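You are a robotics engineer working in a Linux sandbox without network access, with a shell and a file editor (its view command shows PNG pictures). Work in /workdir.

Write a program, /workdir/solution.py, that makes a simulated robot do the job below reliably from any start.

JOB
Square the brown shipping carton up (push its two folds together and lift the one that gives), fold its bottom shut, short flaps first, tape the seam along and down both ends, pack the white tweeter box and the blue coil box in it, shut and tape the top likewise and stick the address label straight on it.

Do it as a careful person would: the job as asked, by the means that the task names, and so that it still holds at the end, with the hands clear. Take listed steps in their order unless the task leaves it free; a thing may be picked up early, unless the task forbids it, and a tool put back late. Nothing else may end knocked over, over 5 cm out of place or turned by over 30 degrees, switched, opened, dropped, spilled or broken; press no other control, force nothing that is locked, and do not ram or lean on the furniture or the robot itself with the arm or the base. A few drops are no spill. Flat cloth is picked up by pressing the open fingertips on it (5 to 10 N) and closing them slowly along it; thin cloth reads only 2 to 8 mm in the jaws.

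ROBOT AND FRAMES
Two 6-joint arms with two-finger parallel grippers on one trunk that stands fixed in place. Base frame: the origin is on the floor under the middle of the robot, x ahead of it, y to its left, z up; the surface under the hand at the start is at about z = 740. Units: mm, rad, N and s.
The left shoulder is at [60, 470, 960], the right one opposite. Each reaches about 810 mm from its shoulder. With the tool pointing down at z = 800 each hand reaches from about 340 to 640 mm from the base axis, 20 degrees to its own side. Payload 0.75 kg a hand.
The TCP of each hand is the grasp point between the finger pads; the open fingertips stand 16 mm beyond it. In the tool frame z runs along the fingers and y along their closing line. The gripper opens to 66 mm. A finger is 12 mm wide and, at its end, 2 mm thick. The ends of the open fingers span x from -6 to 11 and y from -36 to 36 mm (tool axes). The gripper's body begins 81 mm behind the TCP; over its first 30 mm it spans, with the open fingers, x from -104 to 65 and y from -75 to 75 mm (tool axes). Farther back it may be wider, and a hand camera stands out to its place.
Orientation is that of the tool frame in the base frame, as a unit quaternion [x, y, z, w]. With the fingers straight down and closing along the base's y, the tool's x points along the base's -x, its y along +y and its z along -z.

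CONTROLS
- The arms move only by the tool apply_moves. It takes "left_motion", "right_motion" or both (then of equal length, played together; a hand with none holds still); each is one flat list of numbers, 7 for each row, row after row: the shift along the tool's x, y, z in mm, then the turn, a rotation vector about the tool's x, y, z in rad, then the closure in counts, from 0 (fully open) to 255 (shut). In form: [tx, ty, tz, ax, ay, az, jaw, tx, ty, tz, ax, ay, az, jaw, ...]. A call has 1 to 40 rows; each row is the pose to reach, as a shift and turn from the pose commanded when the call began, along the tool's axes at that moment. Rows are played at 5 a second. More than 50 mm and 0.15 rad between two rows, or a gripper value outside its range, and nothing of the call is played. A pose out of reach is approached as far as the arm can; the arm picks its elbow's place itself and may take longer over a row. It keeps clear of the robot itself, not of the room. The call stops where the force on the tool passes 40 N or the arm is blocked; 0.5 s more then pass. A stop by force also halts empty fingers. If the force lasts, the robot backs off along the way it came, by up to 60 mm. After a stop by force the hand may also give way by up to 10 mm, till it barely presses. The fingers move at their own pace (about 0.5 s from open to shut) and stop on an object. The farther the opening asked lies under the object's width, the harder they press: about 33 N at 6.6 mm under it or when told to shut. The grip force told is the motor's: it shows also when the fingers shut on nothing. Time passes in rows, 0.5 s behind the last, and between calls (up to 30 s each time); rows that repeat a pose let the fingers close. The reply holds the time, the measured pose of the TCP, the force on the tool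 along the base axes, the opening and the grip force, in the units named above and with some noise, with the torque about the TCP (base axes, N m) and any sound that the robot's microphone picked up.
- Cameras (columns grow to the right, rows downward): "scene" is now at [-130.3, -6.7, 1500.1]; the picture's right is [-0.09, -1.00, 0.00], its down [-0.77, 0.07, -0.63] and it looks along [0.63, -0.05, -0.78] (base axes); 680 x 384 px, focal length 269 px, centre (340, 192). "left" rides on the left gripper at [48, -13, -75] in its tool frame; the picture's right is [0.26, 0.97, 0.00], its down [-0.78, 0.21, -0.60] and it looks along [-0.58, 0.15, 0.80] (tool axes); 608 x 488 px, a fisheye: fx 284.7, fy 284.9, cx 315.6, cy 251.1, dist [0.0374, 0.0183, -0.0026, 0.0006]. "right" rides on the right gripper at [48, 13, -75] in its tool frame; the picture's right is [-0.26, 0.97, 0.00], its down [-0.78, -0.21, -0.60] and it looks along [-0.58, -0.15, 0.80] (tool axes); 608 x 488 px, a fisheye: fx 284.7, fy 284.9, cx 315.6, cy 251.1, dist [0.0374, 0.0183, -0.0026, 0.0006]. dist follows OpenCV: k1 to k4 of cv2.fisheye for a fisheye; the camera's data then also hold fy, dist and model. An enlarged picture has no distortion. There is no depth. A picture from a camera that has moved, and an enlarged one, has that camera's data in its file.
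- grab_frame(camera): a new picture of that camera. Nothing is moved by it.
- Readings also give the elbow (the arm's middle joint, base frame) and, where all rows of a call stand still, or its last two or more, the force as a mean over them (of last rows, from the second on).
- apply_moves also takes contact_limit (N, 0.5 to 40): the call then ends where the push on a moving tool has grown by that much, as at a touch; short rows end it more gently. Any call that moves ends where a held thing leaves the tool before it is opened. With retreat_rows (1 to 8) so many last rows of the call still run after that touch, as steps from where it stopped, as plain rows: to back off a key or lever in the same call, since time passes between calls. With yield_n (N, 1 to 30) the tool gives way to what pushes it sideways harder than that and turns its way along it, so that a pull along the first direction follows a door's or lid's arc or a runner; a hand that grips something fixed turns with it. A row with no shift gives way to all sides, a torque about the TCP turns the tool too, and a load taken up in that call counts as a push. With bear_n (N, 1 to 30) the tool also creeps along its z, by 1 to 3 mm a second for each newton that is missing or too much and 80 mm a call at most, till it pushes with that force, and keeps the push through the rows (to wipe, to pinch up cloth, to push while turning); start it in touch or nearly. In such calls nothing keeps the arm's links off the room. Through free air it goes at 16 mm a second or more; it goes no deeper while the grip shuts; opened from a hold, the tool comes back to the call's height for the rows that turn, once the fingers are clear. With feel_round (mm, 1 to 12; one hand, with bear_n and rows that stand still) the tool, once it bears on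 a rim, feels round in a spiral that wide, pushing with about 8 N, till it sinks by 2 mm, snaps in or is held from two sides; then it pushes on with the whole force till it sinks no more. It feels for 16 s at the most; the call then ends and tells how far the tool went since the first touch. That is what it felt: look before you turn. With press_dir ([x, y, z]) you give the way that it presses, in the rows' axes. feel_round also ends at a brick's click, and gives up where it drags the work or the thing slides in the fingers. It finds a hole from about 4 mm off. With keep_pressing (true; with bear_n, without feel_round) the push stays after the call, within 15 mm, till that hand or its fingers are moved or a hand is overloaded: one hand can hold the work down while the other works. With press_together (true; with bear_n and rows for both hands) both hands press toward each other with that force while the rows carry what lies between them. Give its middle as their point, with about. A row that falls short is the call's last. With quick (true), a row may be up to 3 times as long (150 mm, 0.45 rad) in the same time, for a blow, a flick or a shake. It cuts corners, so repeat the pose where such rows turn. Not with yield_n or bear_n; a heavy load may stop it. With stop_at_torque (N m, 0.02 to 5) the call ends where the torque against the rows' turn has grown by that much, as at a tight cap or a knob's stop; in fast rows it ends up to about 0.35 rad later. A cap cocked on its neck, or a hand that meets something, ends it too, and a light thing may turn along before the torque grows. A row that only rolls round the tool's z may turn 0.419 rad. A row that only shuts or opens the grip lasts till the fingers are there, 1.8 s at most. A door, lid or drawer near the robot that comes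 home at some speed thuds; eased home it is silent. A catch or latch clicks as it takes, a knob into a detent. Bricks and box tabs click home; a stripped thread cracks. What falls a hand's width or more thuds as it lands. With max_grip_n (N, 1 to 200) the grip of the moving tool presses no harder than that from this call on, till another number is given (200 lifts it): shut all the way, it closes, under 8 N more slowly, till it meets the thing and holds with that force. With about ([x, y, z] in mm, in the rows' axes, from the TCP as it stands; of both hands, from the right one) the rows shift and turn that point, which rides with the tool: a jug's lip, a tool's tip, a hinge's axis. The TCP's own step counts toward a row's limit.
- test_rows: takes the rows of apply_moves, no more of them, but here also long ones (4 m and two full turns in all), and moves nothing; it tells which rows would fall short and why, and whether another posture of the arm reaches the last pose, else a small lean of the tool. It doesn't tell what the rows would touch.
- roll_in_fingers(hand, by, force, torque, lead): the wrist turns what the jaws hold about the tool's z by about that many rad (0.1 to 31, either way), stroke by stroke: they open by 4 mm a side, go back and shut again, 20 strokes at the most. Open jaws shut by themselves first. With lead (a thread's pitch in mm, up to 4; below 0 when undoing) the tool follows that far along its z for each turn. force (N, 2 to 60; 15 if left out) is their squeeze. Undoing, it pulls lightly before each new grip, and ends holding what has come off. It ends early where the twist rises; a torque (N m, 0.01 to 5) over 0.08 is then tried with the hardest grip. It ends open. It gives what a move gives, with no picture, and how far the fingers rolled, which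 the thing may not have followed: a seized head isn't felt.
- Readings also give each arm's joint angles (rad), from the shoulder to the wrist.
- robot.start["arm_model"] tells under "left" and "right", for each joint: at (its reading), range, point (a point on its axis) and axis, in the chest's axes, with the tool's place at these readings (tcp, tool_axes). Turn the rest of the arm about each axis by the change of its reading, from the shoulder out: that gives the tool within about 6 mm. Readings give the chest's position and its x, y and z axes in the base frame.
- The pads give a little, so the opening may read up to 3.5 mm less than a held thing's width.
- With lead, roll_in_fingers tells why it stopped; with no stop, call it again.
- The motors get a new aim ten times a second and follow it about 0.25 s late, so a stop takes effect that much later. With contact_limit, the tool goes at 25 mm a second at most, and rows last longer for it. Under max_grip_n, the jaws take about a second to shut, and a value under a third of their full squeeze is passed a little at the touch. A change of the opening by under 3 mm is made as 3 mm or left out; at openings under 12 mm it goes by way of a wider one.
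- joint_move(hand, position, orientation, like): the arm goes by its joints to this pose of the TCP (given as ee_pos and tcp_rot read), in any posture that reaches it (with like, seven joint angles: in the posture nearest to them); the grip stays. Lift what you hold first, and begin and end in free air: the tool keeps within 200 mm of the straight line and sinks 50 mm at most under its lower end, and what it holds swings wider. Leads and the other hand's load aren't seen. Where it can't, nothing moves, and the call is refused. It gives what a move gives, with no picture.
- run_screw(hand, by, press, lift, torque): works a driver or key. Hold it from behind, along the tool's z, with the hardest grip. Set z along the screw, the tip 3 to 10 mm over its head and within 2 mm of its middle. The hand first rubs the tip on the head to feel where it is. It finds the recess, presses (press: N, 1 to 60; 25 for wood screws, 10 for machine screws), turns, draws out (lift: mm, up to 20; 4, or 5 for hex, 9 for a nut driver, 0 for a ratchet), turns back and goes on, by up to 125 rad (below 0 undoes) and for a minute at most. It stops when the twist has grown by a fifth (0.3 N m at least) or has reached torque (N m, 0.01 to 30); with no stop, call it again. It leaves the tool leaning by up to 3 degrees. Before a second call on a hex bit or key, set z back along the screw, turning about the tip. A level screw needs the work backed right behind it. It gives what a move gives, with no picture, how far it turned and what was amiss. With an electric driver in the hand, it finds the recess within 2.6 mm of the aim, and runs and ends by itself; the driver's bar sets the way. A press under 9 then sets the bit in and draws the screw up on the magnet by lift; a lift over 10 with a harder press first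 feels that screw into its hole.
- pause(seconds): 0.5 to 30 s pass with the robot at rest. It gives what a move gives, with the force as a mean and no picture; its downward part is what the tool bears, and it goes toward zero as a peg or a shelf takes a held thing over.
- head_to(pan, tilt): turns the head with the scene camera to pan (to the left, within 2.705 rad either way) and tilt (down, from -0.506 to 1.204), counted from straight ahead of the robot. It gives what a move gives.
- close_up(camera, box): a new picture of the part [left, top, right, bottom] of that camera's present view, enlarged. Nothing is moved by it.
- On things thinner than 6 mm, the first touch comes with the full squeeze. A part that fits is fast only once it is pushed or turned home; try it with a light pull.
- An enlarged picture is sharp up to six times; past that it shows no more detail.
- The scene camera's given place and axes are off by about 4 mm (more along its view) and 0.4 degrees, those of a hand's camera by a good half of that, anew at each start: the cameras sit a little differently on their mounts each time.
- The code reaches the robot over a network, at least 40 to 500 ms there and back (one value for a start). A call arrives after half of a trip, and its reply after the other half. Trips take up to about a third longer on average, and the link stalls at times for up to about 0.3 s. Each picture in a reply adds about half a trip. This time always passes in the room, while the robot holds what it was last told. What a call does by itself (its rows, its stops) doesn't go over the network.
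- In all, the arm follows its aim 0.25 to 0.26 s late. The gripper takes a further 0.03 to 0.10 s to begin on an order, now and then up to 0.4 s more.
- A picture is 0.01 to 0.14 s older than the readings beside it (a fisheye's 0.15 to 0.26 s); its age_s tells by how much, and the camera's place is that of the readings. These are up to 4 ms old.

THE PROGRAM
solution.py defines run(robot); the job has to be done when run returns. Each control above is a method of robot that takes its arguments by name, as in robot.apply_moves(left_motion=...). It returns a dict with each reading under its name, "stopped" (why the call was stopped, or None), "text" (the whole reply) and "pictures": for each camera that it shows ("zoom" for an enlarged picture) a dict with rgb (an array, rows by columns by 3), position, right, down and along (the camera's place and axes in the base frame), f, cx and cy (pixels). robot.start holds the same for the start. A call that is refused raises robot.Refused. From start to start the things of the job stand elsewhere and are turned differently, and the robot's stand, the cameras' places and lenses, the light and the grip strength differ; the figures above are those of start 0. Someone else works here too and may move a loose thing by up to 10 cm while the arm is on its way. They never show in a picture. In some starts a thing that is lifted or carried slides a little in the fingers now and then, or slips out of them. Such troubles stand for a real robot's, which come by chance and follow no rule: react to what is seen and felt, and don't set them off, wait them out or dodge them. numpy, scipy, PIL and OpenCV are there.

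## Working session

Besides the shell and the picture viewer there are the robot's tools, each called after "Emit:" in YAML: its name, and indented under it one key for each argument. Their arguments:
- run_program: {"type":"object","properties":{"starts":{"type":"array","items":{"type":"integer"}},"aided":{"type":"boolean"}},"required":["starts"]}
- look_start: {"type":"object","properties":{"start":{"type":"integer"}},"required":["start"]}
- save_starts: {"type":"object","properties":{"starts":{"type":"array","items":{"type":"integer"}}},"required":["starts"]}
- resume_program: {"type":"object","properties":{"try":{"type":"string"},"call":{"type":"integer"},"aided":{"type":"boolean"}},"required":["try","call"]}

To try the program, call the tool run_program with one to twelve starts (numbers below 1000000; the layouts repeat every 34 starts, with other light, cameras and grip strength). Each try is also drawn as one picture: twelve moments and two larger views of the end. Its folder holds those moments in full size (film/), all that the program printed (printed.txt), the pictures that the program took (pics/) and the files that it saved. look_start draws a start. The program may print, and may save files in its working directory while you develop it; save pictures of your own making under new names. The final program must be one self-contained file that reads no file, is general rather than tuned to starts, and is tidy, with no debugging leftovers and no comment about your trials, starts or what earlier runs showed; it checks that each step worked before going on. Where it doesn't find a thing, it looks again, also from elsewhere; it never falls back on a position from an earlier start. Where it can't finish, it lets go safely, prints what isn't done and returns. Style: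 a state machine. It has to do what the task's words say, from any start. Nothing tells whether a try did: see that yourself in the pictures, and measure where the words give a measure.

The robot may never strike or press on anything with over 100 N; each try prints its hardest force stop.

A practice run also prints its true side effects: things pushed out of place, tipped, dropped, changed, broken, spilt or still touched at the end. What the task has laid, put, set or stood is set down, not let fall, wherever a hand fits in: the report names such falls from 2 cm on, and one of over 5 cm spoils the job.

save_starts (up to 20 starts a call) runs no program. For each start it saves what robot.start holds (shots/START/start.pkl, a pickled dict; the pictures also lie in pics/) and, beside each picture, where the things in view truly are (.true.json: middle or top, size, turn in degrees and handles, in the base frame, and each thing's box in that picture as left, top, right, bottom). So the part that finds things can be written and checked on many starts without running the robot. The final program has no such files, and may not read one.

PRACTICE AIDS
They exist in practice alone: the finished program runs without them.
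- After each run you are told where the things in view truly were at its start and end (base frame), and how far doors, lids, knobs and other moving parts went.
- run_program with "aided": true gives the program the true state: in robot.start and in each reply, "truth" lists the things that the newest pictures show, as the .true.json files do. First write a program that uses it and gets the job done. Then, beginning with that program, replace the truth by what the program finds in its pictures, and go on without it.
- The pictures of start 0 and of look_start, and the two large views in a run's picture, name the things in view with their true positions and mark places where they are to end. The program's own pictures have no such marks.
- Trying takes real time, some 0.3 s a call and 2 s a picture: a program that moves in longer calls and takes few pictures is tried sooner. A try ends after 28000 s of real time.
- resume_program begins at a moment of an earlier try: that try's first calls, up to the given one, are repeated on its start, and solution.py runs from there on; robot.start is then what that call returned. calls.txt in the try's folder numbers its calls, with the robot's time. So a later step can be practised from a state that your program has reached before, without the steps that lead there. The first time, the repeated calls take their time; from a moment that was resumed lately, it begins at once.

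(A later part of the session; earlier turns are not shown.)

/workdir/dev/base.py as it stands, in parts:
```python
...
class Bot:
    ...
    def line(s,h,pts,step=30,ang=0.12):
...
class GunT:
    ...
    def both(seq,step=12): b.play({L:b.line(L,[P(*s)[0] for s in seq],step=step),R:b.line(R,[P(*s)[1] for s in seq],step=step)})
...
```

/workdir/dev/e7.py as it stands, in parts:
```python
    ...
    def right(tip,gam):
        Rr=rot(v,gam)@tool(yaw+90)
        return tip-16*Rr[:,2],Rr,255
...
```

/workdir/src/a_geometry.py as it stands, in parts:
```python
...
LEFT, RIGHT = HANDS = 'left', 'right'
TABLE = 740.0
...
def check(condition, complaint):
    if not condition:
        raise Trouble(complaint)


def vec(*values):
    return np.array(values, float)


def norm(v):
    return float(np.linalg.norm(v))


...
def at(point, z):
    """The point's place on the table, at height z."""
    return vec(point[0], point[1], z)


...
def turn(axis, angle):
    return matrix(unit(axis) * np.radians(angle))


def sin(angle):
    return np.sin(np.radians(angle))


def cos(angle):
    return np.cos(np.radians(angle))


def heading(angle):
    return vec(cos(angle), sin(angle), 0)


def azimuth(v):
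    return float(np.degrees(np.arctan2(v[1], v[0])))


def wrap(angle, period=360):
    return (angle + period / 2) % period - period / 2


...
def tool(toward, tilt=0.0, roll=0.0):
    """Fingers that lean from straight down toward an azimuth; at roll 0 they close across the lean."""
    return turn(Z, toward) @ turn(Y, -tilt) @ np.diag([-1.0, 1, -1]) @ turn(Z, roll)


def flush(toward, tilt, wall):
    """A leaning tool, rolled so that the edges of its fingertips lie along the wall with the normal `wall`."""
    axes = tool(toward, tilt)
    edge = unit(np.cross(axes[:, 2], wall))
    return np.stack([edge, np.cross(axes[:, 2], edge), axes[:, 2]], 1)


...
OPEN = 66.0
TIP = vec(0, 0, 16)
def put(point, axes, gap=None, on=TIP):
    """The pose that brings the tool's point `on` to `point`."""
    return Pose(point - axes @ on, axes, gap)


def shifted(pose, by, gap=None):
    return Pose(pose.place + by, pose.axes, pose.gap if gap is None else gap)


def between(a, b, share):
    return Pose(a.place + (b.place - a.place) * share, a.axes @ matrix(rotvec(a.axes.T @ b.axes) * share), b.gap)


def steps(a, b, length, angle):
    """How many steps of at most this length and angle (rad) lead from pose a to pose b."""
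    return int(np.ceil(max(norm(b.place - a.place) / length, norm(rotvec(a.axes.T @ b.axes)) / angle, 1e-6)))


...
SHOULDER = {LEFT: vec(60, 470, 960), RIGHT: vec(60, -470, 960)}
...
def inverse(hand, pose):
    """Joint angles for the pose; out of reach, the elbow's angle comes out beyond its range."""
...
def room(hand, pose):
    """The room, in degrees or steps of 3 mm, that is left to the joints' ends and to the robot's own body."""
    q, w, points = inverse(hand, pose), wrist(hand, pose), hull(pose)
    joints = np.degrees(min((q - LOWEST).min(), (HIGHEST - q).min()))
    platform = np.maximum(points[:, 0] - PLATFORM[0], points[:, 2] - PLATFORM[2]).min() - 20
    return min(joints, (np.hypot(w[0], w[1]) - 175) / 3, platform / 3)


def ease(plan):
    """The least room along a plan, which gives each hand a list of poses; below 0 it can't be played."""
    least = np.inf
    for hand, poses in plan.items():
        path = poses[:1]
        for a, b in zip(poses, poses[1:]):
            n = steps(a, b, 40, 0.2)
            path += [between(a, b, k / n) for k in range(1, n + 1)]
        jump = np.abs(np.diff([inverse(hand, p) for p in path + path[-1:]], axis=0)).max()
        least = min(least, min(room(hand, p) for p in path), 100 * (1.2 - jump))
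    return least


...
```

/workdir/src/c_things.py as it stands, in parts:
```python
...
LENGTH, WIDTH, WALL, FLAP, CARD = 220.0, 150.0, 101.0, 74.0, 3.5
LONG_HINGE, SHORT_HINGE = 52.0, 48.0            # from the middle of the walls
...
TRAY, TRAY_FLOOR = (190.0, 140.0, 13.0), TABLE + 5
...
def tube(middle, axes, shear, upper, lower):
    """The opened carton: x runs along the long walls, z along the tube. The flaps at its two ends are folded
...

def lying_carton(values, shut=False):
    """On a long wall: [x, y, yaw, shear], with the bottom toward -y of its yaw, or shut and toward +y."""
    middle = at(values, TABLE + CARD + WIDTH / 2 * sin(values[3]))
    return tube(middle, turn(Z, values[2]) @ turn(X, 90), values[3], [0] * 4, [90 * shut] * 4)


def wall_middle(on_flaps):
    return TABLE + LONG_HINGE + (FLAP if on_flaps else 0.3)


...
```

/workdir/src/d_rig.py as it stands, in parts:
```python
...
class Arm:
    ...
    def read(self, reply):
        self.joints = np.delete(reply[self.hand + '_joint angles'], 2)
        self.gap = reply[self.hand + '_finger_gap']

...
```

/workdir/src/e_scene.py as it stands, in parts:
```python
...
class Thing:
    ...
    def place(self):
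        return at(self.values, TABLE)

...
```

```bash
cd /workdir
python3 - <<'E'
p='src/a_geometry.py';s=open(p).read()
a=s.index("def ease(plan):")
s=s[:a]+'''def filled(poses):
    """The poses, with more of them between."""
    path = poses[:1]
    for a, b in zip(poses, poses[1:]):
        n = steps(a, b, 40, 0.2)
        path += [between(a, b, k / n) for k in range(1, n + 1)]
    return path


def ease(plan):
    """The least room along a plan, which gives each hand a list of poses; below 0 it can't be played."""
    least = np.inf
    for hand, poses in plan.items():
        path = filled(poses)
        jump = np.abs(np.diff([inverse(hand, p) for p in path + path[-1:]], axis=0)).max()
        least = min(least, min(room(hand, p) for p in path), 100 * (1.2 - jump))
    return least


def choose(options, rating, what, enough=8.0):
    """The first option that is rated well enough, else the best one that will do at all."""
    best = (0.0, None)
    for option in options:
        best = max(best, (rating(option), option), key=lambda rated: rated[0])
        if best[0] >= enough:
            break
    check(best[1] is not None, f'there is no room to {what}')
    return best[1]
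'''
s=s.replace('''def steps(a, b''','''class Frame:
    """A thing's axes on the table, from [x, y, yaw, ...]: u along it, v across it."""

    def __init__(self, values):
        self.middle, self.yaw = at(values, TABLE), values[2]
        self.u, self.v = heading(self.yaw), heading(self.yaw + 90)

    def __call__(self, along, across=0.0, up=0.0):
        return self.middle + self.u * along + self.v * across + Z * up


def steps(a, b''')
open(p,'w').write(s)
p='src/c_things.py';s=open(p).read()
a=s.index("def lying_carton");b=s.index("def wall_middle")
s=s[:a]+'''def lying_carton(values, shut=False):
    """About the long wall that it lies on: [x, y, yaw, shear]. Its far end may be shut."""
    middle = Frame(values)(WIDTH / 2 * cos(values[3]), 0, CARD + WIDTH / 2 * sin(values[3]))
    return tube(middle, turn(Z, values[2]) @ turn(X, 90), values[3], [0] * 4, [90 * shut] * 4)


'''+s[b:]
open(p,'w').write(s)
E
cat > src/f_plans.py <<'E'


# ---------------------------------------------------------------- plans
# A plan gives each hand its poses, the first of them in free air. A carton's u points to the right.

def joined(*plans):
    return {hand: [pose for plan in plans for pose in plan.get(hand, [])] for hand in HANDS if any(hand in p for p in plans)}


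def part(plan, first, last=None):
    return {hand: poses[first:last] for hand, poses in plan.items()}


def rim_plan(start, goal, side, roll):
    """The left hand takes the tray by the rim on one side, and slides it to the goal."""
    def grip(values, up, gap):
        out = heading(values[2] + side) * (TRAY[side % 180 // 90] / 2 - 4)
        return put(at(values, TABLE + up) + out, tool(values[2] + side + 180, 15, roll), gap)

    return {LEFT: [grip(start, 80, 17), grip(start, 30, 17), grip(start, 7, 17), grip(goal, 7, 0), grip(goal, 80, 17)]}


def drag_plan(start, goal, roll):
    """The right fingertips press on the flat carton and slide it; circling lets it turn with them."""
    def press(values, up):
        return put(at(values, TABLE + up), tool(values[2] + roll), OPEN)

    circles = np.floor(abs(goal[2] - start[2]) / 30 + 0.6 - norm((goal - start)[:2]) / 120).clip(0)
    path = [start + (goal - start) * share + 16 * (heading(360 * circles * share) - X) * vec(1, 1, 0)
            for share in np.linspace(0, 1, 2 + int(10 * circles))]
    return {RIGHT: [press(start, 90), press(start, 25), *(press(values, 4) for values in path), press(goal, 90)]}


def fold_pad(frame, along, up):
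    """The open right hand, with the edge of its outer pad at this point of the lying carton's midline."""
    return put(frame(along, 0, up), turn(frame.v, 14) @ tool(frame.yaw + 90), OPEN, vec(0, -33, 16))


def on_arc(frame, shear, push, up=0.0):
    """The pad at the rising fold, pushing toward the other one."""
    return fold_pad(frame, LENGTH / 2 + 2 + WIDTH * cos(shear) - push, 3 + WIDTH * sin(shear) + up)


def square_plan(flat, swing, tilt):
    """The left fingertips stand behind the left fold; the right pad comes to the right one and raises it."""
    frame = Frame([*Frame(flat)(-75)[:2], flat[2]])
    axes = flush(frame.yaw + swing, tilt, frame.u)
    return {LEFT: [put(frame(-LENGTH / 2 - back, 0, up), axes, 0) for back, up in ((25, 90), (9, 20), (7, 0), (7, 0), (7, 0))],
            RIGHT: [fold_pad(frame, 270, up) for up in (90, 20, 7)] + [on_arc(frame, 60, 5), on_arc(frame, 132, 3)]}


def raise_plan(lying, goal, on_flaps):
    """The right hand takes the lying tube by its upper long flap, turns that end up, and stands it at the goal."""
    start, end = Frame(lying), Frame(goal)
    along = WIDTH * cos(lying[3]) * 0.5

    def pinch(across, up, gap):
        return put(start(along, across, WIDTH + 3 + up), tool(start.yaw + 90, 50, -90), gap)

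    def hang(up, tilt):
        return put(end(0, -WIDTH / 2, wall_middle(on_flaps) - TABLE + 88 + up), tool(end.yaw + 90, tilt, -90), 0)

    held = pinch(-92, 22, 0)
    lifted = shifted(held, Z * (hang(75, 0).place[2] - held.place[2]) * 0.75)
    return {RIGHT: [pinch(-143, 70, OPEN), pinch(-143, 0, OPEN), pinch(-88, 0, OPEN), held,
                    between(lifted, hang(75, -8), 0.3), hang(75, -8), hang(20, -8), hang(0, 0), hang(90, 0)]}


def short_flap_plan(carton, on_flaps):
    """Each hand's inner finger folds a short flap in; then the fingers close over flap and wall to crease it."""
    frame, hinge = Frame(carton), wall_middle(on_flaps) - TABLE + SHORT_HINGE
    stations = [(-25, 120, OPEN), (-16, 56, OPEN)]
    stations += [(54 * sin(a) - 2 * cos(a), 54 * cos(a) + 2 * sin(a), OPEN) for a in (*range(0, 121, 15), 130)]
    stations += [(26, -36, 30), (16, -36, 20), (42, -30, OPEN), (50, 10, OPEN), (45, 110, OPEN)]
    plan = {}
    for hand, side, tilt in ((LEFT, -1, 28), (RIGHT, 1, 12)):
        axes = turn(frame.u, 12) @ tool(frame.yaw + 90 + 90 * side, tilt, 90 * side)
        inner = -np.sign(axes[:, 1] @ frame.u) * side
        plan[hand] = [put(frame(side * (LENGTH / 2 - inward), 15, hinge + up), axes, gap, TIP + Y * inner * gap / 2)
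                      for inward, up, gap in stations]
    return plan


def hold_pose(carton, on_flaps, up, along=-80.0, across=0.0, gap=OPEN):
    """The left hand over the long flaps."""
    frame = Frame(carton)
    return put(frame(along, across, wall_middle(on_flaps) - TABLE + LONG_HINGE + up), tool(frame.yaw, 40, 180), gap)


def long_flap_plan(carton, on_flaps):
    """The left hand folds the near long flap, and the right hand the far one."""
    frame, hinge = Frame(carton), wall_middle(on_flaps) - TABLE + LONG_HINGE
    stations = [(106, 115), (106, 58), (84, 58), (64, 56), (47, 50), (34, 38), (26, 20), (24, 6), (24, -2)]
    return {LEFT: [hold_pose(carton, on_flaps, up, -60, -across, 0) for across, up in stations],
            RIGHT: [put(frame(-55, across, hinge + up), tool(frame.yaw + 180, 30, 180), 0) for across, up in stations]}


def squeeze(values, side, up, gap, lean):
    """Both hands' shut tips at opposite walls, `gap` off them; the left one is at the wall whose inward normal is
    turned by `side` from u. Lean: how far each tool leans, and how far it turns toward its own arm's line."""
    inward, half = heading(values[2] + side), (WIDTH if side % 180 else LENGTH) / 2 + CARD
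    poses = {}
    for hand, way, (tilt, share) in zip(HANDS, (inward, -inward), lean):
        point = at(values, TABLE + up) - way * (half + gap)
        toward = azimuth(way) + share * wrap(azimuth(point - SHOULDER[hand]) - azimuth(way))
        axes = flush(toward, tilt, way)
        poses[hand] = put(point, axes @ turn(Z, 180) if hand == RIGHT else axes, 0)
    return poses


def carry_plan(start, goal, side, up, lean):
    """Both hands squeeze the standing carton and slide it from start to goal."""
    stations = [(start, up + 110, 30), (start, up, 14)]
    stations += [(start + (goal - start) * share, up, 0) for share in np.linspace(0, 1, 7)]
    stations += [(goal, up, 16), (goal, up + 110, 30)]
    poses = [squeeze(values, side, height, gap, lean) for values, height, gap in stations]
    return {hand: [pair[hand] for pair in poses] for hand in HANDS}


def tip_plan(carton, lying, tilt):
    """Both hands squeeze the short walls near the robot, and lay the carton over on its far wall."""
    start, end = Frame(carton), Frame(lying)
    top = wall_middle(True) - TABLE

    def pair(angle, gap, up):
        share = min(angle / 60, 1)
        foot = start(0, WIDTH / 2 + 1) * (1 - share) + end(0, -top) * share
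        frame = Frame([*foot[:2], start.yaw + (end.yaw - start.yaw) * share])
        across, height = -137 * cos(angle) + (top + 6) * sin(angle), 137 * sin(angle) + (top + 6) * cos(angle)
        return {hand: put(frame(side * (LENGTH / 2 + CARD + gap), across, height + up),
                          turn(frame.u, first - sweep * angle / 90) @ tool(frame.yaw + 90 + 90 * side, lean, -90), 0)
                for hand, side, lean, first, sweep in ((LEFT, -1, tilt, 25, 50), (RIGHT, 1, 38, 5, 65))}

    poses = [pair(0, 30, 110), pair(0, 14, 0), pair(0, 0, 0), *(pair(a, 0, 9) for a in (15, 30, 45)),
             *(pair(a, 0, 0) for a in (60, 75, 90)), pair(90, 16, 0), pair(90, 30, 90)]
    return {hand: [both[hand] for both in poses] for hand in HANDS}
E
cat > scratch/t7.py <<'E'
import sys;sys.path.insert(0,'/workdir/tools')
from lib import *
def show(name,plan):
    for h,P in plan.items():
        Q=np.degrees([inverse(h,p) for p in filled(P)]);print('%-10s'%name,h[0],'ease %4.0f'%ease({h:P}),Q.min(0).round().astype(int),Q.max(0).round().astype(int),'bracket',-P[1].axes[:,0].round(1))
c=vec(330,-200,-85)
show('short',short_flap_plan(c,True));show('long',long_flap_plan(c,True));show('square',square_plan(vec(380,-335,-80),0,35))
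show('raise',raise_plan(vec(400,-260,-80,88),c,True));show('raise',raise_plan(vec(440,-220,-90,90),c,False))
for a,b,side in ((-85,-20,0),(-20,70,-90),(70,95,-180)):
    show('carry',carry_plan(vec(330,-225,a),vec(330,-225,b),side,120,((45,0.5),(38,0))))
for a,b,side in ((-85,-115,0),(-115,-205,90),(-205,-265,180)):
    show('carry-',carry_plan(vec(330,-225,a),vec(330,-225,b),side,120,((45,0.5),(38,0))))
show('tip',tip_plan(c,vec(400,-200,-85),40))
for x in (310,340,370,400):
  print(x,[(y,int(min(ease(short_flap_plan(vec(x,y,a),True)),ease(long_flap_plan(vec(x,y,a),True))))) for a in (-90,-75) for y in (-160,-180,-200,-220)])
E
python3 scratch/t7.py
```

```text
short      l ease   10 [61 22 45 -1 41 63] [64 42 77  2 67 67] bracket [1.  0.1 0.2]
short      r ease   29 [ 12 -17 112   8  38   3] [ 28  -3 130  12  71  18] bracket [1.  0.1 0.2]
long       l ease    8 [ 64  30  58  10  40 147] [ 73  39  67  21  53 165] bracket [-0.1  0.8 -0.6]
long       r ease   40 [ 31   8  75  28  50 102] [ 36  18 109  34  76 112] bracket [ 0.1 -0.9 -0.5]
square     l ease    7 [61 48 55 18 31 58] [62 62 63 20 37 60] bracket [1.  0.2 0. ]
square     r ease   34 [-12   6 114  15  44 -37] [ 30  26 119  19  60  10] bracket [1.  0.2 0. ]
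raise      r ease   -6 [ 50 -31  96 -88  36 -46] [ 77   0 158   6  92  37] bracket [-0.2  1.   0. ]
raise      r ease   11 [ 50 -10 107 -76  45 -48] [ 74   5 138   6  78  37] bracket [0. 1. 0.]
carry      l ease -502 [  62   23   58  -43   14 -177] [ 86  48  87  34  50 180] bracket [1.  0.1 0.2]
carry      r ease    3 [ -6  -7  45  22  57 -55] [ 18  46 132  47 121 -24] bracket [1.  0.1 0. ]
carry      l ease -502 [  56   39   50  -39   19 -180] [ 83  53  74  38  52 177] bracket [ 0.9 -0.3  0.4]
carry      r ease    4 [  6 -28  60  23  34 -55] [ 20  40 151  67 114   6] bracket [ 0.9 -0.3  0. ]
carry      l ease    7 [53 23 67 19 16 -5] [63 45 88 44 44 50] bracket [ 0.9 -0.3  0.4]
carry      r ease    0 [ -6 -31 122  38  39 -39] [  4   6 154  63  77  -2] bracket [ 0.9 -0.3  0. ]
carry-     l ease    7 [52 23 61 19 16 -9] [63 47 87 43 48 50] bracket [1.  0.1 0.2]
carry-     r ease   -7 [ -6 -37 122  38  35 -38] [  7   6 158  66  77   6] bracket [1.  0.1 0. ]
carry-     l ease   -6 [ 55  40  53 -38  19  -2] [ 82  52  74  39  50 179] bracket [ 0.4  0.8 -0.4]
carry-     r ease   -2 [  7 -32  65  25  29 -53] [ 19  37 154  70 111  14] bracket [0.4 0.9 0. ]
carry-     l ease -501 [  62   23   64  -43   14 -177] [ 85  46  88  35  46 178] bracket [ 0.4  0.8 -0.4]
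carry-     r ease    8 [ -6  -7  53  24  57 -53] [ 16  42 132  47 116 -24] bracket [0.4 0.9 0. ]
tip        l ease    5 [ 44  15  49 -53  14  41] [ 75  54  99  48  71 118] bracket [0.9 0.1 0.4]
tip        r ease -499 [  -3  -23   71   37   51 -179] [  5  47 146  53 123 176] bracket [-1.  -0.1 -0.1]
310 [(-160, 18), (-180, 16), (-200, 11), (-220, 0), (-160, -501), (-180, -502), (-200, -502), (-220, -503)]
340 [(-160, 22), (-180, 13), (-200, 2), (-220, -20), (-160, -6), (-180, -501), (-200, -502), (-220, -502)]
370 [(-160, 14), (-180, 4), (-200, -13), (-220, -49), (-160, -2), (-180, -3), (-200, -4), (-220, -27)]
400 [(-160, 4), (-180, -12), (-200, -47), (-220, -77), (-160, -5), (-180, 0), (-200, -14), (-220, -50)]
```

```bash
cd /workdir && ls && ls src tools x dev scratch | head -150
```

```text
__pycache__
dev
pics
runs
scratch
shots
solution.py
src
start0
tools
x
dev:
base.py
base_old.py
e1.py
e10.py
e11.py
e12.py
e13.py
e14.py
e15.py
e16.py
e17.py
e18.py
e19.py
e2.py
e20.py
e21.py
e22.py
e23.py
e24.py
e25.py
e26.py
e27.py
e28.py
e29.py
e3.py
e30.py
e31.py
e32.py
e33.py
e34.py
e35.py
e36.py
e37.py
e38.py
e39.py
e4.py
e40.py
e41.py
e42.py
e43.py
e44.py
e45.py
e46.py
e47.py
e48.py
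e49.py
e5.py
e6.py
e7.py
e8.py
e9.py
see.py

scratch:
D.pkl
cal1.pkl
cal11.pkl
cal23.pkl
cal30.pkl
cal5.pkl
col.py
design.py
fr.py
fr2.py
he.pkl
he.py
he2.py
he3.py
label.pkl
laid.pkl
m.png
ref1.pkl
ref11.pkl
ref23.pkl
ref30.pkl
ref5.pkl
shorts.pkl
t.py
t1.py
t2.py
t3.py
t4.py
t5.py
t6.py
t7.py

src:
a_geometry.py
b_vision.py
c_things.py
d_rig.py
e_scene.py
f_plans.py
z_dev.py

tools:
build.py
last.sh
lib.py
ls_starts.py
mk.sh
mock.py
mont.py
top.py

x:
c1.py
```

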